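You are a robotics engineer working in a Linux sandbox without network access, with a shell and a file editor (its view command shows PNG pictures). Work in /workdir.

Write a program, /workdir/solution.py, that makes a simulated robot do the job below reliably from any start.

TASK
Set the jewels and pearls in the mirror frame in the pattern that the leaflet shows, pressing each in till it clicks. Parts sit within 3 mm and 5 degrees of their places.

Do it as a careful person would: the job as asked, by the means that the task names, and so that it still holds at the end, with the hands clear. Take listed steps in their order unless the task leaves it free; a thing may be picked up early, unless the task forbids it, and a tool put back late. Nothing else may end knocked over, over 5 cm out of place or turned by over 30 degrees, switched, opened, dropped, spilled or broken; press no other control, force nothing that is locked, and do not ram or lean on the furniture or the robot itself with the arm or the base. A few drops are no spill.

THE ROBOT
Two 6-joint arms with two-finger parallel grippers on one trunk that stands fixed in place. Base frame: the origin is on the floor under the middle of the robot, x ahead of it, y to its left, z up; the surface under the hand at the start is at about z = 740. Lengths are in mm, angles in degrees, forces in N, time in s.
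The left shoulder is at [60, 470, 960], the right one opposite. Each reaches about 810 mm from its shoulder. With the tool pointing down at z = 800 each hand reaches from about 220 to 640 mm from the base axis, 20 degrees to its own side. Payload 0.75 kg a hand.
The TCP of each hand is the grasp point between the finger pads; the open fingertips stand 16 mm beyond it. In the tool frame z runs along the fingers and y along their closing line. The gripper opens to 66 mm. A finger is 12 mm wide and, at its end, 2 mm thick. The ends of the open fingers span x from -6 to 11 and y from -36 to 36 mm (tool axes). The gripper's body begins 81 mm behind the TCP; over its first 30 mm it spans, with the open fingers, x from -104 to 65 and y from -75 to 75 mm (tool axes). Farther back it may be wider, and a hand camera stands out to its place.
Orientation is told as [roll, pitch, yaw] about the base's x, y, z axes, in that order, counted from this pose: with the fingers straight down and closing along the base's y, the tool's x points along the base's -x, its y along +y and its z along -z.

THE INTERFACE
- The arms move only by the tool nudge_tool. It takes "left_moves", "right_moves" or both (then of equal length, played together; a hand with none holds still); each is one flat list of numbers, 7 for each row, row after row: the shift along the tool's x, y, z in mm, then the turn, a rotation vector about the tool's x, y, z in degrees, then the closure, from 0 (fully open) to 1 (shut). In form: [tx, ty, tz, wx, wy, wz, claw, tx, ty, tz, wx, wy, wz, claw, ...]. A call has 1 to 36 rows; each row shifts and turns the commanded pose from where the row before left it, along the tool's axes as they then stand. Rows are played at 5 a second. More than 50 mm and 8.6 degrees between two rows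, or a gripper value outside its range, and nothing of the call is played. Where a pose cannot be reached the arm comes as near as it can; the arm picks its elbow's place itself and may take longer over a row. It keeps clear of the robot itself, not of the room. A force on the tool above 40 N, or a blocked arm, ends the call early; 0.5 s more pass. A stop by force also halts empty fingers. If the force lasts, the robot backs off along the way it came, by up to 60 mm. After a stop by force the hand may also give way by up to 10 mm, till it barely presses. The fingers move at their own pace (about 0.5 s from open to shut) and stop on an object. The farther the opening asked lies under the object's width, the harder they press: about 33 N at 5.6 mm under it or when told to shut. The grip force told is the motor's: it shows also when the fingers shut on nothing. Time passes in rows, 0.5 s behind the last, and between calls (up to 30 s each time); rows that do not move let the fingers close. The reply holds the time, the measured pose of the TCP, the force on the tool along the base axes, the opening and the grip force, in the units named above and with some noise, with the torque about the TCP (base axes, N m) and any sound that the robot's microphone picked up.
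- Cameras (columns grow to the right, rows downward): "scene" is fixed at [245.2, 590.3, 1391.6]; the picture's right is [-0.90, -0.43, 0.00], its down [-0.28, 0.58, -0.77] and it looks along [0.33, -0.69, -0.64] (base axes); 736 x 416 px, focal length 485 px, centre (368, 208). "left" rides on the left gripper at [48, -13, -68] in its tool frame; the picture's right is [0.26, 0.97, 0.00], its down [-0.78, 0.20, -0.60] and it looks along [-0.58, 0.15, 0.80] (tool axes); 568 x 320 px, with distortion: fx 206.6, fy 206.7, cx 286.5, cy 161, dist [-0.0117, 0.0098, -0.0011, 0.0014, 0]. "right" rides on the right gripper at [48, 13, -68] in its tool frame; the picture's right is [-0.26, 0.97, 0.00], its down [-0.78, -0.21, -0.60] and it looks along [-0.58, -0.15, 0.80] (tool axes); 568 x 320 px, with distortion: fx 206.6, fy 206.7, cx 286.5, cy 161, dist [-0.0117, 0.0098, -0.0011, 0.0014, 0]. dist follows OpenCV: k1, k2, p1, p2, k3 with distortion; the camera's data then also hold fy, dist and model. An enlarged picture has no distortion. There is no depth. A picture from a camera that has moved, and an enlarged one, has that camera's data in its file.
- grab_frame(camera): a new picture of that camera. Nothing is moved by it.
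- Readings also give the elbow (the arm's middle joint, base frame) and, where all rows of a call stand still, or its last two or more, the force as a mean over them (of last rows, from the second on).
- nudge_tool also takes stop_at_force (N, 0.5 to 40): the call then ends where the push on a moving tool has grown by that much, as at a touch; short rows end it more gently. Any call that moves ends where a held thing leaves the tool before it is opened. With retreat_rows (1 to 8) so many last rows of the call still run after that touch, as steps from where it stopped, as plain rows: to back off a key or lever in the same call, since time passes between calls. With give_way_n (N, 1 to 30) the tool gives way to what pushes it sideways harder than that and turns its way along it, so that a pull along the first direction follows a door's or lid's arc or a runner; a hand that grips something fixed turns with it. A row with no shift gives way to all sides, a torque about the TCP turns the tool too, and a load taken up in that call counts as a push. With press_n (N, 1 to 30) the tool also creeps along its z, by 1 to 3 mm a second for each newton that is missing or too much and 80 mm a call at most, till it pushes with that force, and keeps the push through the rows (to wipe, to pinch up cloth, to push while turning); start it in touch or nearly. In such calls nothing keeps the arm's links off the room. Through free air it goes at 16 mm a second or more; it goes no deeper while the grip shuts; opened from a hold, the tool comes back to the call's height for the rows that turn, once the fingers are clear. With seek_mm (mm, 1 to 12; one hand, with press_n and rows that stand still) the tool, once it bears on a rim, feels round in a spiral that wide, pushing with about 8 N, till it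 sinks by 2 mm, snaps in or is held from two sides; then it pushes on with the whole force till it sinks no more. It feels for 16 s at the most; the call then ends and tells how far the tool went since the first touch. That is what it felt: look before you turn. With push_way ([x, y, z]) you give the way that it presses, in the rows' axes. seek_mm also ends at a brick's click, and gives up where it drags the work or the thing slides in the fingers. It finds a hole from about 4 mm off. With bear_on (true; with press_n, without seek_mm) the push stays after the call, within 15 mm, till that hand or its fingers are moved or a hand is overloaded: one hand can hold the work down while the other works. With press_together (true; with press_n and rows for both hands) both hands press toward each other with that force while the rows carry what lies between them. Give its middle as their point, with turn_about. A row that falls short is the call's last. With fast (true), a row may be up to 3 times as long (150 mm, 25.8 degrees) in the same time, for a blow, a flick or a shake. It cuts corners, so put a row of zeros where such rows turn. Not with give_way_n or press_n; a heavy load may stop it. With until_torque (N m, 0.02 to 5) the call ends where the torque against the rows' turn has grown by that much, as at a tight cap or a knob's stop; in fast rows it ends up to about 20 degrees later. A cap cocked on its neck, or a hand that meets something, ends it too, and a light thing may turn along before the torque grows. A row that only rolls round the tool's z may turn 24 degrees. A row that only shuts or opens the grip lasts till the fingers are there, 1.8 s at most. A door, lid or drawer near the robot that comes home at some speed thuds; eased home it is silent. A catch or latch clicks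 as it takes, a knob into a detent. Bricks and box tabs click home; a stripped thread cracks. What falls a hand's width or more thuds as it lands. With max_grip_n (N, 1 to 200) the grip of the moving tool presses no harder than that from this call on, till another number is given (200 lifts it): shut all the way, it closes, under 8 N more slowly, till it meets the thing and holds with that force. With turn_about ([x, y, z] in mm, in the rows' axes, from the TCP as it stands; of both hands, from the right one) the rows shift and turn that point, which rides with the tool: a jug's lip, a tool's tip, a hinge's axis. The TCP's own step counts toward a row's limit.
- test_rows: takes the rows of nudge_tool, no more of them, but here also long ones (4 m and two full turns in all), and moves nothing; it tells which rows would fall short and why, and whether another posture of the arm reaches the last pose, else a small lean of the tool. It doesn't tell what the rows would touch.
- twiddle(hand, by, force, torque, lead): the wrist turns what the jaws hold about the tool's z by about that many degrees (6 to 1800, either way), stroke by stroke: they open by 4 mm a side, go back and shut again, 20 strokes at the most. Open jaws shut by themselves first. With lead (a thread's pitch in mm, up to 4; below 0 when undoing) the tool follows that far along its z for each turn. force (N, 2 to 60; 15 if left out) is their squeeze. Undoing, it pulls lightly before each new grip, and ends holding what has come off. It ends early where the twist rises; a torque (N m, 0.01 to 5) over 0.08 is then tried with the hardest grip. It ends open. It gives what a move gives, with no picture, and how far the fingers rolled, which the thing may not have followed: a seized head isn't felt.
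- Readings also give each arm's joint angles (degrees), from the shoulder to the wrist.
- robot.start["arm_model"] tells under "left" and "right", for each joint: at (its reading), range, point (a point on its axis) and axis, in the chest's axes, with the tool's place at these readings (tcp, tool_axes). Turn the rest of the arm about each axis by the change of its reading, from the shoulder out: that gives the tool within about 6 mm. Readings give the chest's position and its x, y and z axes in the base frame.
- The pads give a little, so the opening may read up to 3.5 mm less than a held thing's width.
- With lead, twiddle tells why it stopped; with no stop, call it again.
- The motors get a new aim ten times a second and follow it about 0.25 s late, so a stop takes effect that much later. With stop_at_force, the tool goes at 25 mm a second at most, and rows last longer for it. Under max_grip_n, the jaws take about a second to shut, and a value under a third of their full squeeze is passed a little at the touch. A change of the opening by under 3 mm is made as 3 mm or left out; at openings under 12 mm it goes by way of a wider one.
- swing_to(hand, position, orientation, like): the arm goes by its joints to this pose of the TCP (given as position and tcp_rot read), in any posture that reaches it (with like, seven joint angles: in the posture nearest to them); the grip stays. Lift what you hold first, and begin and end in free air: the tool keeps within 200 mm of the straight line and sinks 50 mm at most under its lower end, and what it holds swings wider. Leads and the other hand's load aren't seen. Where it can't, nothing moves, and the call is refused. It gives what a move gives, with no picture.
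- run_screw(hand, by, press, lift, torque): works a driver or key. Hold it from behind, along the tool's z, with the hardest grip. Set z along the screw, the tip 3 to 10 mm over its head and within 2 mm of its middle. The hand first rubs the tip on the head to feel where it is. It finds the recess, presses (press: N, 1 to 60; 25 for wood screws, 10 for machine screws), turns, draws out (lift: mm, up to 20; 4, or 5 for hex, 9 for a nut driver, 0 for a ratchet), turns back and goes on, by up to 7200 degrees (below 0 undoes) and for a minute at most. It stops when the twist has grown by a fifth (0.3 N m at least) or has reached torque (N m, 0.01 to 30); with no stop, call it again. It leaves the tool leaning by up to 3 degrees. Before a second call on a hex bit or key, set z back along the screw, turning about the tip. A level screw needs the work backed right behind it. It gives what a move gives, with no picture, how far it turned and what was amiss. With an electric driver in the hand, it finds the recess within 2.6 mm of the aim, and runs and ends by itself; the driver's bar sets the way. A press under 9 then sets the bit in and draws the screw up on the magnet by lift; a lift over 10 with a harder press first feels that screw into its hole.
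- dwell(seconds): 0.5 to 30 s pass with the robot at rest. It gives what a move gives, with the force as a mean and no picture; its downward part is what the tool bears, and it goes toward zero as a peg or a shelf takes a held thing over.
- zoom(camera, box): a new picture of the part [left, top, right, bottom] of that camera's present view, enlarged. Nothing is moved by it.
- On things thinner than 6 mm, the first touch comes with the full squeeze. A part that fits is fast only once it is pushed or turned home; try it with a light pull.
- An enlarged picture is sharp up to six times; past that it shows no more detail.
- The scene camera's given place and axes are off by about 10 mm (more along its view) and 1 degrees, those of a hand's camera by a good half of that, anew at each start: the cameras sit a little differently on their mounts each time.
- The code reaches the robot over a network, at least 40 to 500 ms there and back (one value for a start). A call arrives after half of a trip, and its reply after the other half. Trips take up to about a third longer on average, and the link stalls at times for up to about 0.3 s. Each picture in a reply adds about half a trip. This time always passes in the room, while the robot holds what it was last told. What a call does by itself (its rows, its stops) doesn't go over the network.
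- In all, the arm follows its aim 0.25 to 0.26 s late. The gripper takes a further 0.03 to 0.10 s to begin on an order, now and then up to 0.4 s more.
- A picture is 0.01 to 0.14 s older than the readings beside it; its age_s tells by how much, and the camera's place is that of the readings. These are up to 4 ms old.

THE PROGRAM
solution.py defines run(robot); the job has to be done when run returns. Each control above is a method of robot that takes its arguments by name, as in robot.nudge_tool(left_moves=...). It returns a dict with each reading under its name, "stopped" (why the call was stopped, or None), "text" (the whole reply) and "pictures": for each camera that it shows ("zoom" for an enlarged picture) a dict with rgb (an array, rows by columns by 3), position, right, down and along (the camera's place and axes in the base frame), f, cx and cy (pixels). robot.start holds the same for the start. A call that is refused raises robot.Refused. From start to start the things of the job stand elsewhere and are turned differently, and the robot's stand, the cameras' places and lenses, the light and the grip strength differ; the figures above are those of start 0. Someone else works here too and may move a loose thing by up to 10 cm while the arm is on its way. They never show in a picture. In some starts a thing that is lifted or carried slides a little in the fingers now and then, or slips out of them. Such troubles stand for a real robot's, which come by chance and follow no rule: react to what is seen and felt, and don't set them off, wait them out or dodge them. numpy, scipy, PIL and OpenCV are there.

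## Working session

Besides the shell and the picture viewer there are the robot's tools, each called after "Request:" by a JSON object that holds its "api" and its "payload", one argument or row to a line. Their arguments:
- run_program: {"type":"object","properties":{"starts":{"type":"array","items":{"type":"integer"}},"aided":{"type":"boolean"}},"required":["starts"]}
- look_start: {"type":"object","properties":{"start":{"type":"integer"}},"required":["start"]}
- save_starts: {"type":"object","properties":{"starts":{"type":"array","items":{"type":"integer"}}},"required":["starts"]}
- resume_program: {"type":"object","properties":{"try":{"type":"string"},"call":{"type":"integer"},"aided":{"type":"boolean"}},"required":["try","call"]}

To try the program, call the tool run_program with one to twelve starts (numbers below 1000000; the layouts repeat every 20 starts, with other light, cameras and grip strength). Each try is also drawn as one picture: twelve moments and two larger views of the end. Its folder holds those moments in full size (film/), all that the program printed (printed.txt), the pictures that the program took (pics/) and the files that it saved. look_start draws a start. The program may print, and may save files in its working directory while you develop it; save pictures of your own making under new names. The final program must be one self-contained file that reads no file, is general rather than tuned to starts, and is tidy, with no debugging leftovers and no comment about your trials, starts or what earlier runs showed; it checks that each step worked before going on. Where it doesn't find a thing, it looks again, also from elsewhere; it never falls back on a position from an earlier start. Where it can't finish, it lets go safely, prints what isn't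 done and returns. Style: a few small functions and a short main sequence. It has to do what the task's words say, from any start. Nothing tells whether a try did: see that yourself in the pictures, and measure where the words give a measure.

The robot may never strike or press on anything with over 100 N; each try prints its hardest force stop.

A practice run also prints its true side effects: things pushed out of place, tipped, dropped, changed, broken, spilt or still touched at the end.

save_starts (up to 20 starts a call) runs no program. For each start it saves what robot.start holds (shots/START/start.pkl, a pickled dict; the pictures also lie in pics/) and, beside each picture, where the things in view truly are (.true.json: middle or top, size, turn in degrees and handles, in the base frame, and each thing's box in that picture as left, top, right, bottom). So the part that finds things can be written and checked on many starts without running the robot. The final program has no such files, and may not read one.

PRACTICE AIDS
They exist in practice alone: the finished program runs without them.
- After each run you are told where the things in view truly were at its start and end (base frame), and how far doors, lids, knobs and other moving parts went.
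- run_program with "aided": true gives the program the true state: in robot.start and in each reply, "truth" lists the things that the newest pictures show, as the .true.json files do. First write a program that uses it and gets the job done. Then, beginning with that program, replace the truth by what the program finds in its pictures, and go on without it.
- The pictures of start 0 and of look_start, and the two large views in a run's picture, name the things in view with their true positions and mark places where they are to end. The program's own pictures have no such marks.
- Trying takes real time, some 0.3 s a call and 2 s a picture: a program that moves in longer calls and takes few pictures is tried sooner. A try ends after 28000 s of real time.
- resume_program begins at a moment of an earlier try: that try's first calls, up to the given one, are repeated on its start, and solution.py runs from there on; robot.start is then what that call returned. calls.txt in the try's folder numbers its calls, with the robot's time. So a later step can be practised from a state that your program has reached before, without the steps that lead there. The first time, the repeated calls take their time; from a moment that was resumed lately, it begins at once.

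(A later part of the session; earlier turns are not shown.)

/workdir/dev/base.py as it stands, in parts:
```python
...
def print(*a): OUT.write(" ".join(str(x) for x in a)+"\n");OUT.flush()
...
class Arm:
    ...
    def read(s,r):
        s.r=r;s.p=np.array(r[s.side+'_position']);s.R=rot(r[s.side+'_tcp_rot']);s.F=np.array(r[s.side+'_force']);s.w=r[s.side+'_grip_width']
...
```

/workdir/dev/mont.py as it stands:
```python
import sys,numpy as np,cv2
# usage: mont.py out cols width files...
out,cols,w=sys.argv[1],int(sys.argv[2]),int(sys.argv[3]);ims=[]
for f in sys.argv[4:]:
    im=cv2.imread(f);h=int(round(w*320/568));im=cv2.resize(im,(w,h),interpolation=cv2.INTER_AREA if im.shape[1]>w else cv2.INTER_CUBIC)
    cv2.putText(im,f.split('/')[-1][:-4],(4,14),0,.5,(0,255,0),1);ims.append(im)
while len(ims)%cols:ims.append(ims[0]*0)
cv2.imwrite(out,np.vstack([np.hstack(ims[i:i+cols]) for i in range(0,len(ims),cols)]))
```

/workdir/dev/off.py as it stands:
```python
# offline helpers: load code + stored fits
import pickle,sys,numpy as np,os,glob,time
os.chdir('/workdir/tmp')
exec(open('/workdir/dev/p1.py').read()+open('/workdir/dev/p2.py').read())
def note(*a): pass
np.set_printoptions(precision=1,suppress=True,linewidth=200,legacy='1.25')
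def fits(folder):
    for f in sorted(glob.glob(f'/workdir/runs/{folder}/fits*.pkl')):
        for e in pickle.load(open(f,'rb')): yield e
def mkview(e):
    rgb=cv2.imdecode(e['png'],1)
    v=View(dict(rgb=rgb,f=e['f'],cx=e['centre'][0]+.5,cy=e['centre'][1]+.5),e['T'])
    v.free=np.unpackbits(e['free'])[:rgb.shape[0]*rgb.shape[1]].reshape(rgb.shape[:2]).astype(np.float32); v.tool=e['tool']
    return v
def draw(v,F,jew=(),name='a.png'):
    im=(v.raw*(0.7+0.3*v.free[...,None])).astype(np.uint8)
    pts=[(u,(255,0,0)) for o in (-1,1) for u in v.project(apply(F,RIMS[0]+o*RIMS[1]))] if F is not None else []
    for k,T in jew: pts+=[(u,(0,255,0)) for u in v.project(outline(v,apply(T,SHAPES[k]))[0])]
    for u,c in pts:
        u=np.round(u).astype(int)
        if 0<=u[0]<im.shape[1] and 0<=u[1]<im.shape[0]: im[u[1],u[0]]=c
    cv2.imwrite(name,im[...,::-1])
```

Request:
{"api": "run_program", "payload": {
  "starts": [100,101,102,103,104,105,106,107,108,109,110,115],
  "aided": true
}}

```text
start 100: the program ran to its end; ended at 984 s after 719 calls; force stops 0; side effects: none; picture: runs/015_start100/film.png
truly, at the start (base frame, mm): square purple jewel middle [485.0, 215.0, 758.0], turned -90.0 degrees; dome pearl middle [615.0, -235.0, 759.0], turned -90.0 degrees; round pink jewel middle [485.0, 275.0, 758.0], turned -90.0 degrees; dome pearl middle [615.0, 275.0, 759.0], turned -90.0 degrees; square purple jewel middle [550.0, 155.0, 758.0], turned -90.0 degrees; round blue jewel middle [550.0, -175.0, 758.0], turned -90.0 degrees; round blue jewel middle [485.0, 155.0, 758.0], turned -90.0 degrees; dome pearl middle [550.0, 275.0, 759.0], turned -90.0 degrees; dome pearl middle [550.0, 215.0, 759.0], turned -90.0 degrees; round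 pink jewel middle [550.0, -295.0, 758.0], turned -90.0 degrees; round pink jewel middle [485.0, -295.0, 758.0], turned -90.0 degrees; square purple jewel middle [615.0, -295.0, 758.0], turned -90.0 degrees; round blue jewel middle [550.0, -235.0, 758.0], turned -90.0 degrees; dome pearl middle [615.0, 155.0, 759.0], turned -90.0 degrees; round blue jewel middle [485.0, -235.0, 758.0], turned -90.0 degrees; square purple jewel middle [615.0, 215.0, 758.0], turned -90.0 degrees
truly, at the end (base frame, mm): square purple jewel middle [466.0, 51.0, 769.0], turned -174.0 degrees; dome pearl middle [638.0, -52.0, 770.0], turned -58.0 degrees; round pink jewel middle [506.0, 55.0, 769.0], turned -108.0 degrees; dome pearl middle [630.0, 28.0, 770.0], turned -110.0 degrees; square purple jewel middle [483.0, -108.0, 769.0], turned -173.0 degrees; round blue jewel middle [602.0, -96.0, 769.0], turned -78.0 degrees; round blue jewel middle [586.0, 63.0, 769.0], turned -87.0 degrees; dome pearl middle [475.0, -29.0, 770.0], turned -121.0 degrees; dome pearl middle [546.0, 59.0, 770.0], turned -103.0 degrees; round pink jewel middle [634.0, -12.0, 769.0], turned -10.0 degrees; round pink jewel middle [523.0, -104.0, 769.0], turned -65.0 degrees; square purple jewel middle [642.0, -92.0, 769.0], turned -85.0 degrees; round blue jewel middle [479.0, -69.0, 769.0], turned -72.0 degrees; dome pearl middle [563.0, -100.0, 770.0], turned -94.0 degrees; round blue jewel middle [470.0, 11.0, 769.0], turned -69.0 degrees; square purple jewel middle [625.0, 67.0, 769.0], turned -83.0 degrees

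start 101: the program ran to its end; ended at 54 s after 38 calls; force stops 0; side effects: none; picture: runs/015_start101/film.png
truly, at the start (base frame, mm): square purple jewel middle [485.0, 215.0, 758.0], turned -90.0 degrees; dome pearl middle [615.0, -235.0, 759.0], turned -90.0 degrees; round pink jewel middle [485.0, 275.0, 758.0], turned -90.0 degrees; dome pearl middle [615.0, 275.0, 759.0], turned -90.0 degrees; square purple jewel middle [550.0, 155.0, 758.0], turned -90.0 degrees; round blue jewel middle [550.0, -175.0, 758.0], turned -90.0 degrees; round blue jewel middle [485.0, 155.0, 758.0], turned -90.0 degrees; dome pearl middle [550.0, 275.0, 759.0], turned -90.0 degrees; dome pearl middle [550.0, 215.0, 759.0], turned -90.0 degrees; round pink jewel middle [550.0, -295.0, 758.0], turned -90.0 degrees; round pink jewel middle [485.0, -295.0, 758.0], turned -90.0 degrees; square purple jewel middle [615.0, -295.0, 758.0], turned -90.0 degrees; round blue jewel middle [550.0, -235.0, 758.0], turned -90.0 degrees; dome pearl middle [615.0, 155.0, 759.0], turned -90.0 degrees; round blue jewel middle [485.0, -235.0, 758.0], turned -90.0 degrees; square purple jewel middle [615.0, 215.0, 758.0], turned -90.0 degrees
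truly, at the end (base frame, mm): square purple jewel middle [485.0, 215.0, 758.0], turned -90.0 degrees; dome pearl middle [615.0, -235.0, 759.0], turned -90.0 degrees; round pink jewel middle [485.0, 275.0, 758.0], turned -90.0 degrees; dome pearl middle [615.0, 275.0, 759.0], turned -90.0 degrees; square purple jewel middle [550.0, 155.0, 758.0], turned -90.0 degrees; round blue jewel middle [550.0, -175.0, 758.0], turned -90.0 degrees; round blue jewel middle [485.0, 155.0, 758.0], turned -90.0 degrees; dome pearl middle [550.0, 275.0, 759.0], turned -90.0 degrees; dome pearl middle [550.0, 215.0, 759.0], turned -90.0 degrees; round pink jewel middle [550.0, -295.0, 758.0], turned -90.0 degrees; round pink jewel middle [485.0, -295.0, 758.0], turned -90.0 degrees; square purple jewel middle [615.0, -295.0, 758.0], turned -90.0 degrees; round blue jewel middle [550.0, -235.0, 758.0], turned -90.0 degrees; dome pearl middle [615.0, 155.0, 759.0], turned -90.0 degrees; round blue jewel middle [485.0, -235.0, 758.0], turned -90.0 degrees; square purple jewel middle [615.0, 215.0, 758.0], turned -90.0 degrees
Stopped: the hand's camera doesn't make out the frame. Sockets not done: [(-2, -2), (-2, -1), (-2, 0), (-2, 1), (-2, 2), (-1, -2), (-1, 2), (0, -2), (0, 2), (1, -2), (1, 2), (2, -2), (2, -1), (2, 0), (2, 1), (2, 2)]

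start 102: the program ran to its end; ended at 1068 s after 768 calls; force stops 1, the hardest at 40 N; side effects: none; picture: runs/015_start102/film.png
truly, at the start (base frame, mm): square purple jewel middle [485.0, 215.0, 758.0], turned -90.0 degrees; dome pearl middle [615.0, -235.0, 759.0], turned -90.0 degrees; round pink jewel middle [485.0, 275.0, 758.0], turned -90.0 degrees; dome pearl middle [615.0, 275.0, 759.0], turned -90.0 degrees; square purple jewel middle [550.0, 155.0, 758.0], turned -90.0 degrees; round blue jewel middle [550.0, -175.0, 758.0], turned -90.0 degrees; round blue jewel middle [485.0, 155.0, 758.0], turned -90.0 degrees; dome pearl middle [550.0, 275.0, 759.0], turned -90.0 degrees; dome pearl middle [550.0, 215.0, 759.0], turned -90.0 degrees; round pink jewel middle [550.0, -295.0, 758.0], turned -90.0 degrees; round pink jewel middle [485.0, -295.0, 758.0], turned -90.0 degrees; square purple jewel middle [615.0, -295.0, 758.0], turned -90.0 degrees; round blue jewel middle [550.0, -235.0, 758.0], turned -90.0 degrees; dome pearl middle [615.0, 155.0, 759.0], turned -90.0 degrees; round blue jewel middle [485.0, -235.0, 758.0], turned -90.0 degrees; square purple jewel middle [615.0, 215.0, 758.0], turned -90.0 degrees
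truly, at the end (base frame, mm): square purple jewel middle [470.0, 69.0, 769.0], turned 179.0 degrees; dome pearl middle [625.0, -58.0, 770.0], turned -71.0 degrees; round pink jewel middle [510.0, 67.0, 769.0], turned -113.0 degrees; dome pearl middle [543.0, -95.0, 769.0], turned -99.0 degrees; square purple jewel middle [630.0, 62.0, 769.0], turned -92.0 degrees; round blue jewel middle [468.0, 29.0, 769.0], turned -71.0 degrees; round blue jewel middle [590.0, 64.0, 769.0], turned -94.0 degrees; dome pearl middle [550.0, 65.0, 770.0], turned -113.0 degrees; dome pearl middle [467.0, -11.0, 770.0], turned -118.0 degrees; round pink jewel middle [627.0, -18.0, 769.0], turned -35.0 degrees; round pink jewel middle [504.0, -93.0, 769.0], turned -69.0 degrees; square purple jewel middle [623.0, -98.0, 769.0], turned -93.0 degrees; round blue jewel middle [465.0, -51.0, 769.0], turned -69.0 degrees; dome pearl middle [628.0, 22.0, 770.0], turned -103.0 degrees; round blue jewel middle [583.0, -96.0, 769.0], turned -80.0 degrees; square purple jewel middle [464.0, -91.0, 769.0], turned 176.0 degrees

start 103: the program ran to its end; ended at 1080 s after 757 calls; force stops 1, the hardest at 40 N; side effects: none; picture: runs/015_start103/film.png
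truly, at the start (base frame, mm): square purple jewel middle [485.0, 215.0, 758.0], turned -90.0 degrees; dome pearl middle [615.0, -235.0, 759.0], turned -90.0 degrees; round pink jewel middle [485.0, 275.0, 758.0], turned -90.0 degrees; dome pearl middle [615.0, 275.0, 759.0], turned -90.0 degrees; square purple jewel middle [550.0, 155.0, 758.0], turned -90.0 degrees; round blue jewel middle [550.0, -175.0, 758.0], turned -90.0 degrees; round blue jewel middle [485.0, 155.0, 758.0], turned -90.0 degrees; dome pearl middle [550.0, 275.0, 759.0], turned -90.0 degrees; dome pearl middle [550.0, 215.0, 759.0], turned -90.0 degrees; round pink jewel middle [550.0, -295.0, 758.0], turned -90.0 degrees; round pink jewel middle [485.0, -295.0, 758.0], turned -90.0 degrees; square purple jewel middle [615.0, -295.0, 758.0], turned -90.0 degrees; round blue jewel middle [550.0, -235.0, 758.0], turned -90.0 degrees; dome pearl middle [615.0, 155.0, 759.0], turned -90.0 degrees; round blue jewel middle [485.0, -235.0, 758.0], turned -90.0 degrees; square purple jewel middle [615.0, 215.0, 758.0], turned -90.0 degrees
truly, at the end (base frame, mm): square purple jewel middle [465.0, 46.0, 769.0], turned -172.0 degrees; dome pearl middle [639.0, -52.0, 770.0], turned -66.0 degrees; round pink jewel middle [505.0, 51.0, 769.0], turned -109.0 degrees; dome pearl middle [564.0, -102.0, 770.0], turned -156.0 degrees; square purple jewel middle [624.0, 67.0, 769.0], turned -82.0 degrees; round blue jewel middle [604.0, -97.0, 769.0], turned -79.0 degrees; round blue jewel middle [584.0, 62.0, 769.0], turned -90.0 degrees; dome pearl middle [544.0, 56.0, 770.0], turned -109.0 degrees; dome pearl middle [475.0, -33.0, 770.0], turned -115.0 degrees; round pink jewel middle [634.0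, -13.0, 769.0], turned -29.0 degrees; round pink jewel middle [525.0, -107.0, 769.0], turned -65.0 degrees; square purple jewel middle [644.0, -92.0, 769.0], turned -83.0 degrees; round blue jewel middle [480.0, -73.0, 769.0], turned -73.0 degrees; dome pearl middle [629.0, 27.0, 770.0], turned -98.0 degrees; round blue jewel middle [470.0, 7.0, 769.0], turned -70.0 degrees; square purple jewel middle [485.0, -112.0, 769.0], turned -173.0 degrees

start 104: the program ran to its end; ended at 920 s after 806 calls; force stops 1, the hardest at 40 N; side effects: none; picture: runs/015_start104/film.png
truly, at the start (base frame, mm): square purple jewel middle [485.0, 215.0, 758.0], turned -90.0 degrees; dome pearl middle [615.0, -235.0, 759.0], turned -90.0 degrees; round pink jewel middle [485.0, 275.0, 758.0], turned -90.0 degrees; dome pearl middle [615.0, 275.0, 759.0], turned -90.0 degrees; square purple jewel middle [550.0, 155.0, 758.0], turned -90.0 degrees; round blue jewel middle [550.0, -175.0, 758.0], turned -90.0 degrees; round blue jewel middle [485.0, 155.0, 758.0], turned -90.0 degrees; dome pearl middle [550.0, 275.0, 759.0], turned -90.0 degrees; dome pearl middle [550.0, 215.0, 759.0], turned -90.0 degrees; round pink jewel middle [550.0, -295.0, 758.0], turned -90.0 degrees; round pink jewel middle [485.0, -295.0, 758.0], turned -90.0 degrees; square purple jewel middle [615.0, -295.0, 758.0], turned -90.0 degrees; round blue jewel middle [550.0, -235.0, 758.0], turned -90.0 degrees; dome pearl middle [615.0, 155.0, 759.0], turned -90.0 degrees; round blue jewel middle [485.0, -235.0, 758.0], turned -90.0 degrees; square purple jewel middle [615.0, 215.0, 758.0], turned -90.0 degrees
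truly, at the end (base frame, mm): square purple jewel middle [469.0, 63.0, 769.0], turned 180.0 degrees; dome pearl middle [628.0, -59.0, 770.0], turned -55.0 degrees; round pink jewel middle [509.0, 63.0, 769.0], turned -113.0 degrees; dome pearl middle [629.0, 21.0, 770.0], turned -130.0 degrees; square purple jewel middle [467.0, -97.0, 769.0], turned 179.0 degrees; round blue jewel middle [469.0, 23.0, 769.0], turned -70.0 degrees; round blue jewel middle [589.0, 62.0, 769.0], turned -93.0 degrees; dome pearl middle [468.0, -17.0, 770.0], turned -123.0 degrees; dome pearl middle [549.0, 62.0, 770.0], turned -107.0 degrees; round pink jewel middle [628.0, -19.0, 769.0], turned -22.0 degrees; round pink jewel middle [507.0, -97.0, 769.0], turned -61.0 degrees; square purple jewel middle [627.0, -99.0, 769.0], turned -90.0 degrees; round blue jewel middle [587.0, -98.0, 769.0], turned -76.0 degrees; dome pearl middle [547.0, -98.0, 770.0], turned -83.0 degrees; round blue jewel middle [468.0, -57.0, 769.0], turned -74.0 degrees; square purple jewel middle [629.0, 61.0, 769.0], turned -91.0 degrees

start 105: the program ran to its end; ended at 909 s after 750 calls; force stops 0; side effects: none; picture: runs/015_start105/film.png
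truly, at the start (base frame, mm): square purple jewel middle [485.0, 215.0, 758.0], turned -90.0 degrees; dome pearl middle [615.0, -235.0, 759.0], turned -90.0 degrees; round pink jewel middle [485.0, 275.0, 758.0], turned -90.0 degrees; dome pearl middle [615.0, 275.0, 759.0], turned -90.0 degrees; square purple jewel middle [550.0, 155.0, 758.0], turned -90.0 degrees; round blue jewel middle [550.0, -175.0, 758.0], turned -90.0 degrees; round blue jewel middle [485.0, 155.0, 758.0], turned -90.0 degrees; dome pearl middle [550.0, 275.0, 759.0], turned -90.0 degrees; dome pearl middle [550.0, 215.0, 759.0], turned -90.0 degrees; round pink jewel middle [550.0, -295.0, 758.0], turned -90.0 degrees; round pink jewel middle [485.0, -295.0, 758.0], turned -90.0 degrees; square purple jewel middle [615.0, -295.0, 758.0], turned -90.0 degrees; round blue jewel middle [550.0, -235.0, 758.0], turned -90.0 degrees; dome pearl middle [615.0, 155.0, 759.0], turned -90.0 degrees; round blue jewel middle [485.0, -235.0, 758.0], turned -90.0 degrees; square purple jewel middle [615.0, 215.0, 758.0], turned -90.0 degrees
truly, at the end (base frame, mm): square purple jewel middle [471.0, 54.0, 769.0], turned -177.0 degrees; dome pearl middle [635.0, -61.0, 770.0], turned -72.0 degrees; round pink jewel middle [511.0, 55.0, 769.0], turned -112.0 degrees; dome pearl middle [632.0, 19.0, 770.0], turned -112.0 degrees; square purple jewel middle [476.0, -106.0, 769.0], turned -178.0 degrees; round blue jewel middle [472.0, 14.0, 769.0], turned -71.0 degrees; round blue jewel middle [591.0, 58.0, 769.0], turned -93.0 degrees; dome pearl middle [474.0, -26.0, 770.0], turned -124.0 degrees; dome pearl middle [551.0, 56.0, 770.0], turned -106.0 degrees; round pink jewel middle [633.0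, -21.0, 769.0], turned -23.0 degrees; round pink jewel middle [516.0, -105.0, 769.0], turned -66.0 degrees; square purple jewel middle [636.0, -101.0, 769.0], turned -88.0 degrees; round blue jewel middle [475.0, -66.0, 769.0], turned -71.0 degrees; dome pearl middle [556.0, -103.0, 770.0], turned -99.0 degrees; round blue jewel middle [596.0, -102.0, 769.0], turned -79.0 degrees; square purple jewel middle [631.0, 59.0, 769.0], turned -87.0 degrees

start 106: the program ran to its end; ended at 1115 s after 822 calls; force stops 1, the hardest at 40 N; side effects: none; picture: runs/015_start106/film.png
truly, at the start (base frame, mm): square purple jewel middle [485.0, 215.0, 758.0], turned -90.0 degrees; dome pearl middle [615.0, -235.0, 759.0], turned -90.0 degrees; round pink jewel middle [485.0, 275.0, 758.0], turned -90.0 degrees; dome pearl middle [615.0, 275.0, 759.0], turned -90.0 degrees; square purple jewel middle [550.0, 155.0, 758.0], turned -90.0 degrees; round blue jewel middle [550.0, -175.0, 758.0], turned -90.0 degrees; round blue jewel middle [485.0, 155.0, 758.0], turned -90.0 degrees; dome pearl middle [550.0, 275.0, 759.0], turned -90.0 degrees; dome pearl middle [550.0, 215.0, 759.0], turned -90.0 degrees; round pink jewel middle [550.0, -295.0, 758.0], turned -90.0 degrees; round pink jewel middle [485.0, -295.0, 758.0], turned -90.0 degrees; square purple jewel middle [615.0, -295.0, 758.0], turned -90.0 degrees; round blue jewel middle [550.0, -235.0, 758.0], turned -90.0 degrees; dome pearl middle [615.0, 155.0, 759.0], turned -90.0 degrees; round blue jewel middle [485.0, -235.0, 758.0], turned -90.0 degrees; square purple jewel middle [615.0, 215.0, 758.0], turned -90.0 degrees
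truly, at the end (base frame, mm): square purple jewel middle [471.0, 55.0, 769.0], turned -175.0 degrees; dome pearl middle [639.0, -53.0, 770.0], turned -50.0 degrees; round pink jewel middle [511.0, 58.0, 769.0], turned -108.0 degrees; dome pearl middle [634.0, 27.0, 770.0], turned -110.0 degrees; square purple jewel middle [631.0, 66.0, 769.0], turned -85.0 degrees; round blue jewel middle [474.0, 15.0, 769.0], turned -72.0 degrees; round blue jewel middle [591.0, 64.0, 769.0], turned -90.0 degrees; dome pearl middle [477.0, -25.0, 770.0], turned -122.0 degrees; dome pearl middle [551.0, 61.0, 770.0], turned -105.0 degrees; round pink jewel middle [523.0, -102.0, 769.0], turned -60.0 degrees; round pink jewel middle [637.0, -13.0, 769.0], turned -13.0 degrees; square purple jewel middle [642.0, -93.0, 769.0], turned -86.0 degrees; round blue jewel middle [480.0, -65.0, 769.0], turned -101.0 degrees; dome pearl middle [562.0, -99.0, 770.0], turned -96.0 degrees; round blue jewel middle [602.0, -96.0, 769.0], turned -76.0 degrees; square purple jewel middle [483.0, -104.0, 769.0], turned -177.0 degrees

start 107: the program ran to its end; ended at 951 s after 779 calls; force stops 0; side effects: none; picture: runs/015_start107/film.png
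truly, at the start (base frame, mm): square purple jewel middle [485.0, 215.0, 758.0], turned -90.0 degrees; dome pearl middle [615.0, -235.0, 759.0], turned -90.0 degrees; round pink jewel middle [485.0, 275.0, 758.0], turned -90.0 degrees; dome pearl middle [615.0, 275.0, 759.0], turned -90.0 degrees; square purple jewel middle [550.0, 155.0, 758.0], turned -90.0 degrees; round blue jewel middle [550.0, -175.0, 758.0], turned -90.0 degrees; round blue jewel middle [485.0, 155.0, 758.0], turned -90.0 degrees; dome pearl middle [550.0, 275.0, 759.0], turned -90.0 degrees; dome pearl middle [550.0, 215.0, 759.0], turned -90.0 degrees; round pink jewel middle [550.0, -295.0, 758.0], turned -90.0 degrees; round pink jewel middle [485.0, -295.0, 758.0], turned -90.0 degrees; square purple jewel middle [615.0, -295.0, 758.0], turned -90.0 degrees; round blue jewel middle [550.0, -235.0, 758.0], turned -90.0 degrees; dome pearl middle [615.0, 155.0, 759.0], turned -90.0 degrees; round blue jewel middle [485.0, -235.0, 758.0], turned -90.0 degrees; square purple jewel middle [615.0, 215.0, 758.0], turned -90.0 degrees
truly, at the end (base frame, mm): square purple jewel middle [474.0, 61.0, 769.0], turned -176.0 degrees; dome pearl middle [641.0, -49.0, 770.0], turned -57.0 degrees; round pink jewel middle [514.0, 63.0, 769.0], turned -111.0 degrees; dome pearl middle [636.0, 31.0, 770.0], turned -111.0 degrees; square purple jewel middle [483.0, -99.0, 769.0], turned -177.0 degrees; round blue jewel middle [603.0, -92.0, 769.0], turned -81.0 degrees; round blue jewel middle [594.0, 68.0, 769.0], turned -60.0 degrees; dome pearl middle [479.0, -19.0, 770.0], turned -125.0 degrees; dome pearl middle [554.0, 66.0, 770.0], turned -106.0 degrees; round pink jewel middle [638.0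, -9.0, 769.0], turned -29.0 degrees; round pink jewel middle [523.0, -96.0, 769.0], turned -67.0 degrees; square purple jewel middle [643.0, -89.0, 769.0], turned -87.0 degrees; round blue jewel middle [476.0, 21.0, 769.0], turned -65.0 degrees; dome pearl middle [563.0, -94.0, 770.0], turned -82.0 degrees; round blue jewel middle [481.0, -59.0, 769.0], turned -75.0 degrees; square purple jewel middle [634.0, 71.0, 769.0], turned -86.0 degrees

start 108: the program ran to its end; ended at 1003 s after 787 calls; force stops 1, the hardest at 40 N; side effects: none; picture: runs/015_start108/film.png
truly, at the start (base frame, mm): square purple jewel middle [485.0, 215.0, 758.0], turned -90.0 degrees; dome pearl middle [615.0, -235.0, 759.0], turned -90.0 degrees; round pink jewel middle [485.0, 275.0, 758.0], turned -90.0 degrees; dome pearl middle [615.0, 275.0, 759.0], turned -90.0 degrees; square purple jewel middle [550.0, 155.0, 758.0], turned -90.0 degrees; round blue jewel middle [550.0, -175.0, 758.0], turned -90.0 degrees; round blue jewel middle [485.0, 155.0, 758.0], turned -90.0 degrees; dome pearl middle [550.0, 275.0, 759.0], turned -90.0 degrees; dome pearl middle [550.0, 215.0, 759.0], turned -90.0 degrees; round pink jewel middle [550.0, -295.0, 758.0], turned -90.0 degrees; round pink jewel middle [485.0, -295.0, 758.0], turned -90.0 degrees; square purple jewel middle [615.0, -295.0, 758.0], turned -90.0 degrees; round blue jewel middle [550.0, -235.0, 758.0], turned -90.0 degrees; dome pearl middle [615.0, 155.0, 759.0], turned -90.0 degrees; round blue jewel middle [485.0, -235.0, 758.0], turned -90.0 degrees; square purple jewel middle [615.0, 215.0, 758.0], turned -90.0 degrees
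truly, at the end (base frame, mm): square purple jewel middle [469.0, 49.0, 769.0], turned -173.0 degrees; dome pearl middle [642.0, -52.0, 770.0], turned -40.0 degrees; round pink jewel middle [509.0, 53.0, 769.0], turned -110.0 degrees; dome pearl middle [633.0, 28.0, 770.0], turned -110.0 degrees; square purple jewel middle [628.0, 67.0, 769.0], turned -83.0 degrees; round blue jewel middle [484.0, -71.0, 769.0], turned -78.0 degrees; round blue jewel middle [589.0, 63.0, 769.0], turned -91.0 degrees; dome pearl middle [479.0, -31.0, 770.0], turned -121.0 degrees; dome pearl middle [549.0, 58.0, 770.0], turned -104.0 degrees; round pink jewel middle [638.0, -12.0, 769.0], turned -23.0 degrees; round pink jewel middle [528.0, -106.0, 769.0], turned -63.0 degrees; square purple jewel middle [647.0, -92.0, 769.0], turned -84.0 degrees; round blue jewel middle [607.0, -96.0, 769.0], turned -72.0 degrees; dome pearl middle [568.0, -101.0, 770.0], turned -94.0 degrees; round blue jewel middle [474.0, 9.0, 769.0], turned -70.0 degrees; square purple jewel middle [488.0, -110.0, 769.0], turned -174.0 degrees

start 109: the program ran to its end; ended at 1375 s after 1032 calls; force stops 1, the hardest at 40 N; side effects: none; picture: runs/015_start109/film.png
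truly, at the start (base frame, mm): square purple jewel middle [485.0, 215.0, 758.0], turned -90.0 degrees; dome pearl middle [615.0, -235.0, 759.0], turned -90.0 degrees; round pink jewel middle [485.0, 275.0, 758.0], turned -90.0 degrees; dome pearl middle [615.0, 275.0, 759.0], turned -90.0 degrees; square purple jewel middle [550.0, 155.0, 758.0], turned -90.0 degrees; round blue jewel middle [550.0, -175.0, 758.0], turned -90.0 degrees; round blue jewel middle [485.0, 155.0, 758.0], turned -90.0 degrees; dome pearl middle [550.0, 275.0, 759.0], turned -90.0 degrees; dome pearl middle [550.0, 215.0, 759.0], turned -90.0 degrees; round pink jewel middle [550.0, -295.0, 758.0], turned -90.0 degrees; round pink jewel middle [485.0, -295.0, 758.0], turned -90.0 degrees; square purple jewel middle [615.0, -295.0, 758.0], turned -90.0 degrees; round blue jewel middle [550.0, -235.0, 758.0], turned -90.0 degrees; dome pearl middle [615.0, 155.0, 759.0], turned -90.0 degrees; round blue jewel middle [485.0, -235.0, 758.0], turned -90.0 degrees; square purple jewel middle [615.0, 215.0, 758.0], turned -90.0 degrees
truly, at the end (base frame, mm): square purple jewel middle [465.0, 39.0, 769.0], turned -169.0 degrees; dome pearl middle [645.0, -49.0, 770.0], turned -56.0 degrees; round pink jewel middle [505.0, 46.0, 769.0], turned -110.0 degrees; dome pearl middle [630.0, 29.0, 770.0], turned -109.0 degrees; square purple jewel middle [622.0, 69.0, 769.0], turned -169.0 degrees; round blue jewel middle [613.0, -96.0, 769.0], turned -78.0 degrees; round blue jewel middle [583.0, 61.0, 769.0], turned -91.0 degrees; dome pearl middle [480.0, -40.0, 770.0], turned -121.0 degrees; dome pearl middle [544.0, 54.0, 770.0], turned -104.0 degrees; round pink jewel middle [637.0,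 -10.0, 769.0], turned -32.0 degrees; round pink jewel middle [535.0, -111.0, 769.0], turned -64.0 degrees; square purple jewel middle [652.0, -88.0, 769.0], turned -79.0 degrees; round blue jewel middle [488.0, -79.0, 769.0], turned -73.0 degrees; dome pearl middle [574.0, -103.0, 770.0], turned -94.0 degrees; round blue jewel middle [473.0, -1.0, 769.0], turned -70.0 degrees; square purple jewel middle [495.0, -118.0, 769.0], turned -170.0 degrees

start 110: the program ran to its end; ended at 1169 s after 777 calls; force stops 0; side effects: none; picture: runs/015_start110/film.png
truly, at the start (base frame, mm): square purple jewel middle [485.0, 215.0, 758.0], turned -90.0 degrees; dome pearl middle [615.0, -235.0, 759.0], turned -90.0 degrees; round pink jewel middle [485.0, 275.0, 758.0], turned -90.0 degrees; dome pearl middle [615.0, 275.0, 759.0], turned -90.0 degrees; square purple jewel middle [550.0, 155.0, 758.0], turned -90.0 degrees; round blue jewel middle [550.0, -175.0, 758.0], turned -90.0 degrees; round blue jewel middle [485.0, 155.0, 758.0], turned -90.0 degrees; dome pearl middle [550.0, 275.0, 759.0], turned -90.0 degrees; dome pearl middle [550.0, 215.0, 759.0], turned -90.0 degrees; round pink jewel middle [550.0, -295.0, 758.0], turned -90.0 degrees; round pink jewel middle [485.0, -295.0, 758.0], turned -90.0 degrees; square purple jewel middle [615.0, -295.0, 758.0], turned -90.0 degrees; round blue jewel middle [550.0, -235.0, 758.0], turned -90.0 degrees; dome pearl middle [615.0, 155.0, 759.0], turned -90.0 degrees; round blue jewel middle [485.0, -235.0, 758.0], turned -90.0 degrees; square purple jewel middle [615.0, 215.0, 758.0], turned -90.0 degrees
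truly, at the end (base frame, mm): square purple jewel middle [469.0, 44.0, 769.0], turned -174.0 degrees; dome pearl middle [567.0, -106.0, 770.0], turned -66.0 degrees; round pink jewel middle [509.0, 49.0, 769.0], turned -108.0 degrees; dome pearl middle [633.0, 22.0, 770.0], turned -110.0 degrees; square purple jewel middle [628.0, 62.0, 769.0], turned -83.0 degrees; round blue jewel middle [483.0, -75.0, 769.0], turned -78.0 degrees; round blue jewel middle [588.0, 58.0, 769.0], turned -89.0 degrees; dome pearl middle [549.0, 53.0, 770.0], turned -108.0 degrees; dome pearl middle [478.0, -35.0, 770.0], turned -113.0 degrees; round pink jewel middle [637.0, -17.0, 769.0], turned -10.0 degrees; round pink jewel middle [527.0, -110.0, 769.0], turned -63.0 degrees; square purple jewel middle [646.0, -97.0, 769.0], turned -84.0 degrees; round blue jewel middle [606.0, -101.0, 769.0], turned -71.0 degrees; dome pearl middle [642.0, -57.0, 770.0], turned -71.0 degrees; round blue jewel middle [474.0, 4.0, 769.0], turned -70.0 degrees; square purple jewel middle [487.0, -115.0, 769.0], turned -173.0 degrees

start 115: the program ran to its end; ended at 1043 s after 843 calls; force stops 0; side effects: none; picture: runs/015_start115/film.png
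truly, at the start (base frame, mm): square purple jewel middle [485.0, 215.0, 758.0], turned -90.0 degrees; dome pearl middle [615.0, -235.0, 759.0], turned -90.0 degrees; round pink jewel middle [485.0, 275.0, 758.0], turned -90.0 degrees; dome pearl middle [615.0, 275.0, 759.0], turned -90.0 degrees; square purple jewel middle [550.0, 155.0, 758.0], turned -90.0 degrees; round blue jewel middle [550.0, -175.0, 758.0], turned -90.0 degrees; round blue jewel middle [485.0, 155.0, 758.0], turned -90.0 degrees; dome pearl middle [550.0, 275.0, 759.0], turned -90.0 degrees; dome pearl middle [550.0, 215.0, 759.0], turned -90.0 degrees; round pink jewel middle [550.0, -295.0, 758.0], turned -90.0 degrees; round pink jewel middle [485.0, -295.0, 758.0], turned -90.0 degrees; square purple jewel middle [615.0, -295.0, 758.0], turned -90.0 degrees; round blue jewel middle [550.0, -235.0, 758.0], turned -90.0 degrees; dome pearl middle [615.0, 155.0, 759.0], turned -90.0 degrees; round blue jewel middle [485.0, -235.0, 758.0], turned -90.0 degrees; square purple jewel middle [615.0, 215.0, 758.0], turned -90.0 degrees
truly, at the end (base frame, mm): square purple jewel middle [473.0, 58.0, 769.0], turned -178.0 degrees; dome pearl middle [635.0, -59.0, 770.0], turned -55.0 degrees; round pink jewel middle [513.0, 59.0, 769.0], turned -112.0 degrees; dome pearl middle [633.0, 21.0, 770.0], turned -113.0 degrees; square purple jewel middle [476.0, -102.0, 769.0], turned 179.0 degrees; round blue jewel middle [473.0, 18.0, 769.0], turned -71.0 degrees; round blue jewel middle [592.0, 61.0, 769.0], turned -94.0 degrees; dome pearl middle [553.0, 60.0, 770.0], turned -112.0 degrees; dome pearl middle [474.0, -22.0, 770.0], turned -117.0 degrees; round pink jewel middle [634.0,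 -19.0, 769.0], turned -27.0 degrees; round pink jewel middle [516.0, -101.0, 769.0], turned -67.0 degrees; square purple jewel middle [636.0, -99.0, 769.0], turned -89.0 degrees; round blue jewel middle [596.0, -99.0, 769.0], turned -75.0 degrees; dome pearl middle [556.0, -100.0, 770.0], turned -84.0 degrees; round blue jewel middle [475.0, -62.0, 769.0], turned -104.0 degrees; square purple jewel middle [632.0, 61.0, 769.0], turned -87.0 degrees
```

```bash
cd /workdir; python3 dev/sum.py 015 | grep -v ' slide \[' | cut -c1-230; echo; cut -c1-200 runs/015_start101/out.txt | head -70
```

```text
## 015_start100
  160s left purple [560.2 155.4] (-2, -2) F purp(409,-74,770 y-177 t5) HT
  535s right pearl [ 384.3 -266.4] (0, -2) LOST
  927s right blue [ 553.7 -237.9] (-2, -1) T ! END [] [561.6 -23.3 765.6   5.8]
## 015_start101
  ! Stopped the hand's camera doesn't make out the frame ! END [(-2, -2), (-2, -1), (-2, 0), (-2, 1), (-2, 2), (-1, -2), (-1, 2), (0, -2), (0, 2), (1, -2), (1, 2), (2, -2), (2, -1), (2, 0), (2, 1), (2, 2)] [553.7 -25.6 757.4  -2.4
## 015_start102
  394s left pearl [618.9 277.1] (0, -2) [.push@442 heard: pop] F pear(490,-77,770 y-95 t2)
  663s right pink [ 545.7 -287.4] (2, 0) [.push@721 heard: pop] F pink(568,2,769 y-30 t2) HT
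  1011s right blue [ 543.9 -236.7] (-2, -1) T ! END [] [543.7 -16.8 763.5  -2.5]
## 015_start103
  322s left pearl [624. 284.] (0, -2) F pear(490,-75,771 y-155 t2) HT
  660s right pink [ 563.5 -287.4] (2, 0) F pink(561,12,770 y-32 t2) HT
  1026s right blue [ 554.2 -230.3] (-2, -1) T ! END [] [559.1 -17.3 763.5   7.7]
## 015_start104
  560s right pink [ 549.4 -295.4] (2, 0) F pink(566,4,770 y-26 t8) [.push@632 rce on the tool passed its limit at 40 N (the readings are f] HF HT
  660s right pink [ 484.7 -295.5] (-1, -2) LOST
  878s right blue [ 479.  -235.4] (-2, -1) T ! END [] [545.  -19.4 764.6  -1.2]
## 015_start105
  153s left purple [612.2 215.2] (2, 2) LOST
  335s left pearl [615.6 156.6] (0, -2) F pear(483,-76,771 y-98 t3) HT
  569s right pink [ 552.7 -290.3] (2, 0) F pink(558,7,770 y-23 t1) HT
  856s right blue [ 547.8 -233.2] (-2, -1) T ! END [] [552.5 -22.2 764.6   2.1]
## 015_start106
  485s left pearl [554.4 214.8] (-2, 0) LOST
  650s right pink [ 483.4 -306.9] (2, 0) [.push@693 rce on the tool passed its limit at 40 N (the readings are f] F pink(565,12,770 y-15 t2) HT
  1070s right blue [ 545.4 -236.1] (-2, -1) T ! END [] [554.3 -21.8 765.5   4.1]
## 015_start107
  101s left purple [554.1 163.7] (-2, -2) F purp(414,-86,770 y-178 t2) HT
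  174s right purple [ 617.9 -286.3] (2, -2) F purp(573,-78,770 y-88 t1) HT
  545s right pink [ 552.3 -285.6] (2, 0) F pink(567,2,770 y-29 t2) HT
  908s right blue [ 487.  -226.7] (-2, -1) T ! END [] [559.4  -6.  765.9   4. ]
## 015_start108
  440s left pearl [395.2 348.1] (-2, 0) LOST
  576s right pink [ 552.3 -286.1] (2, 0) [.push@617 rce on the tool passed its limit at 40 N (the readings are f] F pink(560,11,770 y-22 t2) HF HF HT
  956s right blue [ 542.8 -176.7] (-2, -1) T ! END [] [557.6 -18.9 767.6   6.7]
## 015_start109
  183s right purple [ 623.6 -301.3] (2, -2) F purp(571,-61,770 y-81 t2) HT
  579s left pearl [561.3 273.5] (-2, 0) F pear(400,-5,772 y-125 t14) HF HF HF
  966s right pink [ 558.7 -300.2] (2, 0) F pink(557,19,770 y-37 t2) HT
  1300s right blue [ 552.5 -238. ] (-2, -1) T ! END [] [566.4 -27.1 763.3  10.8]
## 015_start110
  650s right pink [ 552.5 -299.5] (2, 0) F pink(567,15,770 y-14 t0) HT
  1114s right blue [ 532.8 -177.2] (-2, -1) T ! END [] [551.7 -21.9 767.2   6.6]
## 015_start115
  602s right pink [ 548.6 -283.3] (2, 0) F pink(561,7,771 y-24 t4) HT
  968s right blue [ 481.4 -235.7] (-2, -1) T ! END [] [555.2 -24.6 763.8   0.9]

.travel l 2 tip [265.9 327.6 826.1] lag [ 0.9 -2.4  0.1  0.1  0.  -0.1] F [ 5.7 -4.5 -1.7] w 65.90
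mount [ 42.   -5.1 -58.4]
.travel r 5 tip [ 266.7 -325.8  830.7] lag [ 1.7  4.2  4.7  0.8 -0.4  0. ] F [0.8 1.1 4.6] w 65.90
mount [ 51.2  12.5 -70.2]
   pattern 2.84
pattern ['purple', 'blue', 'pearl', 'blue', 'purple', 'pink', 'pink', 'pearl', 'pearl', 'blue', 'blue', 'purple', 'pearl', 'pink', 'pearl', 'purple']
   find_frame 0.74
.travel l 10 tip [514.7  13.2 852. ] lag [-0.1  2.6  0.2  0.3  0.3  0.2] F [-10.8  10.9  -1.3] w 65.90
   frame [ 42.6  32.  -18.1  -1.3   2.1  -3.9] 0.18 d001
   find_frame 0.33
   frame [ 9.9 20.5 -8.   3.4 -1.7 -4.7] 0.41 d002
.travel l 15 tip [524.4  10.4 796.7] lag [-1.2 -1.2  2.8 -0.1  0.3 -0. ] F [-7.1  6.3  2.4] w 65.90
   frame [-3.  -8.5  3.7  0.6 -0.6  1.7] 0.38 d003
.travel l 18 tip [544.7  -6.6 815.2] lag [ -2.    2.1 -18.4   1.3   1.1   0.2] F [ 15.6 -16.   -4.6] w 65.90
   frame [-0.8 -5.5 -1.1  0.4  0.  -0. ] 0.40 d004
.travel l 20 tip [534.9   2.6 793.2] lag [ 1.7  2.4  1.3  0.4 -0.   0.2] F [-9.6 10.9  1.6] w 65.90
   frame [-0.5 -1.1  0.6  0.2  0.1 -0. ] 0.37 d005
.travel l 23 tip [495.5  38.4 858.7] lag [ -1.1   4.  -19.5   1.6   1.2   0.2] F [ 3.7 -3.3 -4.6] w 65.90
   frame [-1.2 -3.1  1.  -0.1 -0.2  2.1] 0.45 d006
.travel l 26 tip [540.8  -4.  793.7] lag [0.5 3.3 0.9 0.5 0.3 0.2] F [-7.1  8.9  1.6] w 65.90
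   frame [ 0.2 -0.9  0.6  0.7 -0.6 -0.5] 0.38 d007
.rise l 29 tip [542.1  -6.5 798. ] lag [ -1.    3.7 -11.2   1.1   1.1   0.1] F [-0.3  1.7 -1.5] w 65.90
.rise l 30 tip [544.1  -8.3 803.3] lag [ -1.2   3.9 -17.8   1.3   1.2   0.3] F [ 14.5 -15.2  -3.9] w 65.90
.travel l 33 tip [268.6 325.7 822.2] lag [ 1.7 -4.1 -0.3 -0.5 -0.2 -0. ] F [ 5.6 -3.4 -3.1] w 65.90
   find_frame 0.74
.travel l 37 tip [526.9  -3.8 862.4] lag [0.6 2.6 0.3 0.4 0.3 0.2] F [-11.4  11.2  -0.2] w 65.90
   frame [ 4.8  4.7 -1.2  0.8 -0.1 -2.9] 0.47 d008
.travel l 40 tip [545.3 -16.8 791.5] lag [-2.7 -0.  -0.2  0.6  0.7 -0.3] F [-11.6  10.8   2. ] w 65.90
   frame [-1.8 -0.8  1.4  0.8 -0.7 -0.8] 0.38 d009
.travel l 42 tip [529.1  -4.6 852.9] lag [ -2.4   0.3 -19.    1.2   1.2  -0.2] F [ 5.7 -7.3 -4.4] w 65.90
   frame [ 0.1 -0.2 -0.5  0.6 -0.2 -0.2] 0.48 d010
.travel l 45 tip [555.5 -24.3 794.4] lag [-0.  -0.7  0.1  0.2  0.4  0. ] F [-8.7  8.1  3. ] w 65.90
   frame [-2.8  0.6  1.6 -0.1  0.1 -0.3] 0.37 d011
! Stopped the hand's camera doesn't make out the frame
.grip l 48 tip [556.  -24.3 794.4] lag [ 0.4 -0.8  0.1  0.2  0.3 -0. ] F [-4.8  6.4  2.1] w 65.90
.rise l 49 tip [556.1 -24.5 794.8] lag [ -2.2   1.7 -15.1   1.1   1.2  -0. ] F [ 8.  -7.2 -2.7] w 65.90
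.rise l 50 tip [557.7 -26.5 805.2] lag [ -3.2   2.4 -20.1   1.3   1.3  -0.1] F [ 11.5 -12.5  -4.7] w 65.90
.travel l 53 tip [268.2 324.7 819.2] lag [ 2.3 -3.5 -1.4 -0.5 -0.2 -0.1] F [ 5.3 -3.7 -3.2] w 65.90
END [(-2, -2), (-2, -1), (-2, 0), (-2, 1), (-2, 2), (-1, -2), (-1, 2), (0, -2), (0, 2), (1, -2), (1, 2), (2, -2), (2, -1), (2, 0), (2, 1), (2, 2)] [553.7 -25.6 757.4  -2.4] purp(485,215,758 y-90 t0) p
```

```bash
cd /workdir && ls runs/015_start101/pics | head -8; grep -h '^mount' runs/01[1-5]_start*/out.txt | python3 -c "
import sys,re,numpy as np
v=np.array([[float(x) for x in re.findall(r'-?[\d.]+',l)] for l in sys.stdin]); v[:,1]=abs(v[:,1]); d=v-[48,13,-68]; print(len(v),d.mean(0),d.std(0)); n=np.linalg.norm(d,axis=1); print(np.sort(n).round(1)[-15:])"; python3 dev/mont.py /tmp/a.png 2 800 $(ls runs/015_start101/pics/*zoom*.png | head -2) runs/015_start101/d003.jpg runs/015_start101/d010.jpg
```

```text
000_left.json
000_left.png
000_right.json
000_right.png
000_scene.json
000_scene.png
002_zoom.json
002_zoom.png
72 [-1.78611111 -0.175      -0.43472222] [4.94400045 4.06101896 5.75818644]
[10.7 11.1 11.2 11.3 11.7 12.1 12.1 13.2 13.4 13.8 14.1 14.1 14.8 14.9
 15. ]
```

View /tmp/a.png

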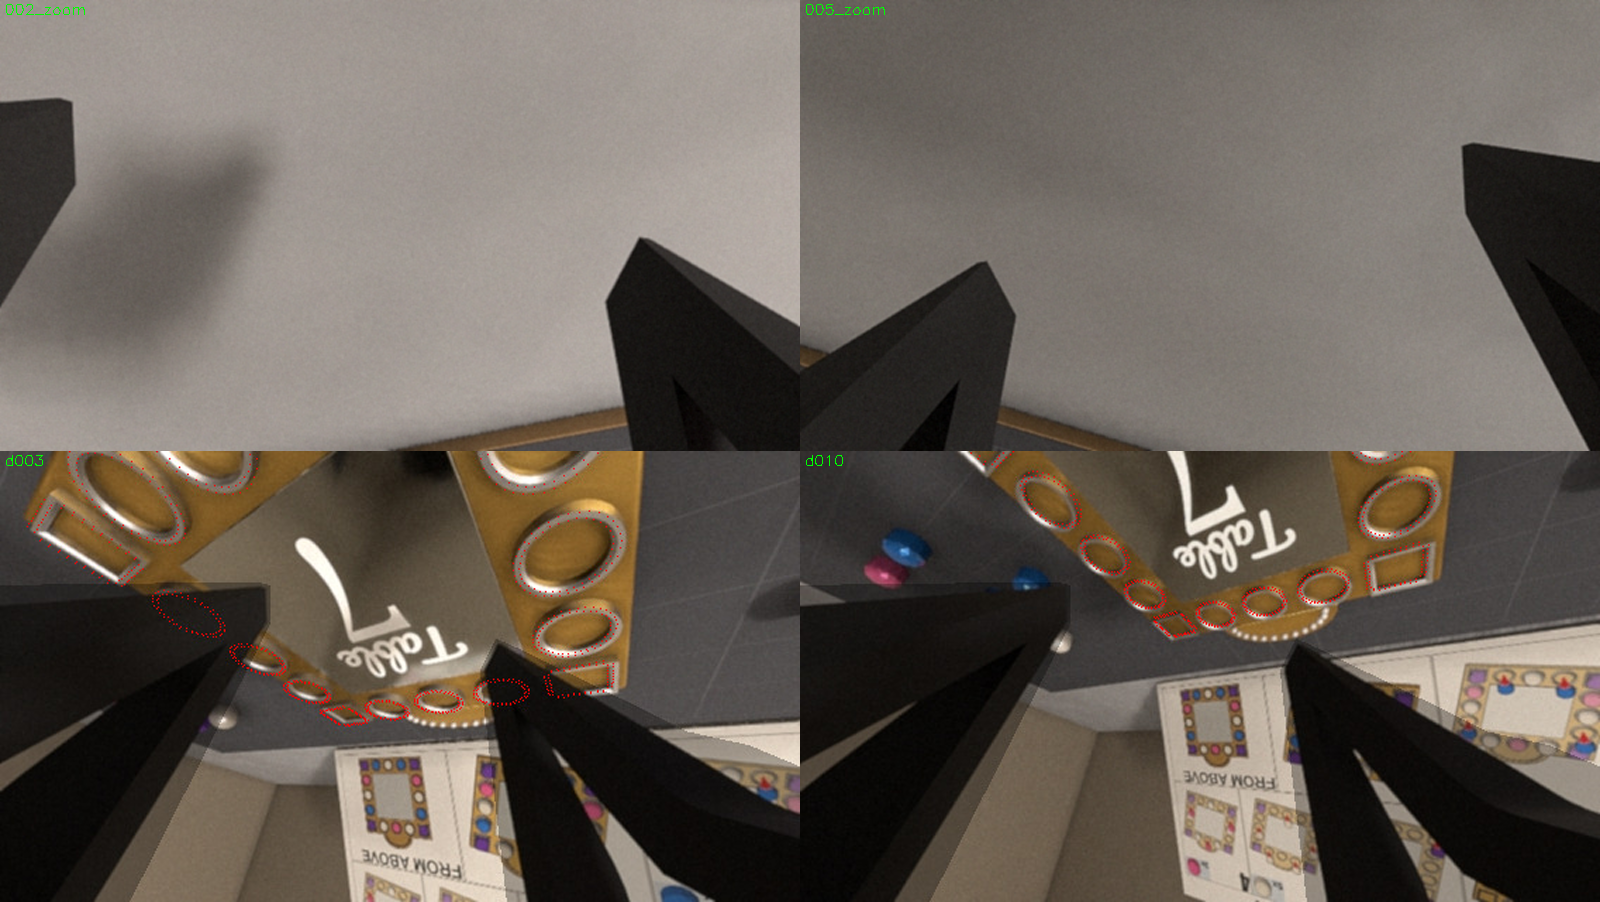

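```bash
cd /workdir && cat > dev/m16.py <<'E'
exec(open('/workdir/dev/off.py').read())
import re
for d in sorted(glob.glob('/workdir/runs/01[235]_start*')):
    side='l';S={'l':[],'r':[]}
    for l in open(d+'/out.txt'):
        if l.startswith('.'): side=l.split()[1]
        if l.startswith('   frame'): S[side].append(float(l.split()[-2]))
    print(d[-12:],*[f"{k} n{len(v)} med {np.median(v):.2f} low {sorted(v)[:4]}" for k,v in S.items() if v])
E
python3 dev/m16.py
```

```text
/012_start11 l n26 med 0.54 low [0.46, 0.48, 0.48, 0.48] r n27 med 0.52 low [0.26, 0.42, 0.47, 0.47]
s/012_start7 l n36 med 0.53 low [0.24, 0.44, 0.48, 0.49] r n25 med 0.54 low [0.47, 0.49, 0.49, 0.49]
/013_start12 l n31 med 0.54 low [0.46, 0.47, 0.48, 0.49] r n25 med 0.50 low [0.38, 0.39, 0.41, 0.46]
/013_start13 l n30 med 0.53 low [0.18, 0.28, 0.32, 0.47] r n52 med 0.53 low [0.35, 0.36, 0.41, 0.45]
/013_start14 l n27 med 0.55 low [0.48, 0.49, 0.5, 0.51] r n25 med 0.53 low [0.46, 0.47, 0.48, 0.48]
/013_start16 l n29 med 0.55 low [0.47, 0.48, 0.48, 0.48] r n35 med 0.50 low [0.37, 0.38, 0.41, 0.42]
/013_start17 l n30 med 0.54 low [0.49, 0.5, 0.52, 0.52] r n21 med 0.53 low [0.43, 0.46, 0.47, 0.47]
/013_start18 l n33 med 0.56 low [0.19, 0.44, 0.48, 0.5] r n24 med 0.52 low [0.33, 0.45, 0.45, 0.48]
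/013_start19 l n59 med 0.56 low [0.47, 0.48, 0.49, 0.49] r n22 med 0.54 low [0.22, 0.44, 0.49, 0.49]
/013_start20 l n27 med 0.54 low [0.48, 0.49, 0.51, 0.51] r n27 med 0.52 low [0.25, 0.41, 0.47, 0.47]
/013_start21 l n30 med 0.53 low [0.28, 0.44, 0.48, 0.49] r n26 med 0.56 low [0.44, 0.49, 0.51, 0.52]
/013_start22 l n30 med 0.52 low [0.24, 0.26, 0.44, 0.47] r n27 med 0.53 low [0.22, 0.47, 0.48, 0.48]
015_start100 l n26 med 0.56 low [0.48, 0.5, 0.52, 0.52] r n21 med 0.50 low [0.46, 0.46, 0.47, 0.48]
015_start101 l n11 med 0.38 low [0.18, 0.37, 0.37, 0.38]
015_start102 l n27 med 0.54 low [0.4, 0.48, 0.49, 0.5] r n26 med 0.52 low [0.21, 0.45, 0.45, 0.46]
015_start103 l n31 med 0.57 low [0.28, 0.49, 0.51, 0.51] r n23 med 0.52 low [0.41, 0.44, 0.46, 0.46]
015_start104 l n32 med 0.55 low [0.28, 0.47, 0.47, 0.48] r n25 med 0.49 low [0.43, 0.43, 0.45, 0.46]
015_start105 l n29 med 0.53 low [0.23, 0.47, 0.47, 0.48] r n20 med 0.51 low [0.42, 0.43, 0.43, 0.46]
015_start106 l n32 med 0.52 low [0.46, 0.47, 0.48, 0.48] r n23 med 0.53 low [0.43, 0.47, 0.47, 0.48]
015_start107 l n29 med 0.51 low [0.26, 0.45, 0.47, 0.47] r n25 med 0.49 low [0.41, 0.42, 0.44, 0.44]
015_start108 l n32 med 0.50 low [0.25, 0.42, 0.44, 0.45] r n24 med 0.49 low [0.27, 0.42, 0.44, 0.46]
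015_start109 l n39 med 0.54 low [0.25, 0.32, 0.47, 0.48] r n33 med 0.53 low [0.33, 0.47, 0.48, 0.48]
015_start110 l n28 med 0.52 low [0.45, 0.45, 0.47, 0.48] r n24 med 0.51 low [0.41, 0.43, 0.45, 0.46]
015_start115 l n29 med 0.56 low [0.5, 0.52, 0.52, 0.53] r n32 med 0.52 low [0.43, 0.44, 0.44, 0.49]
```

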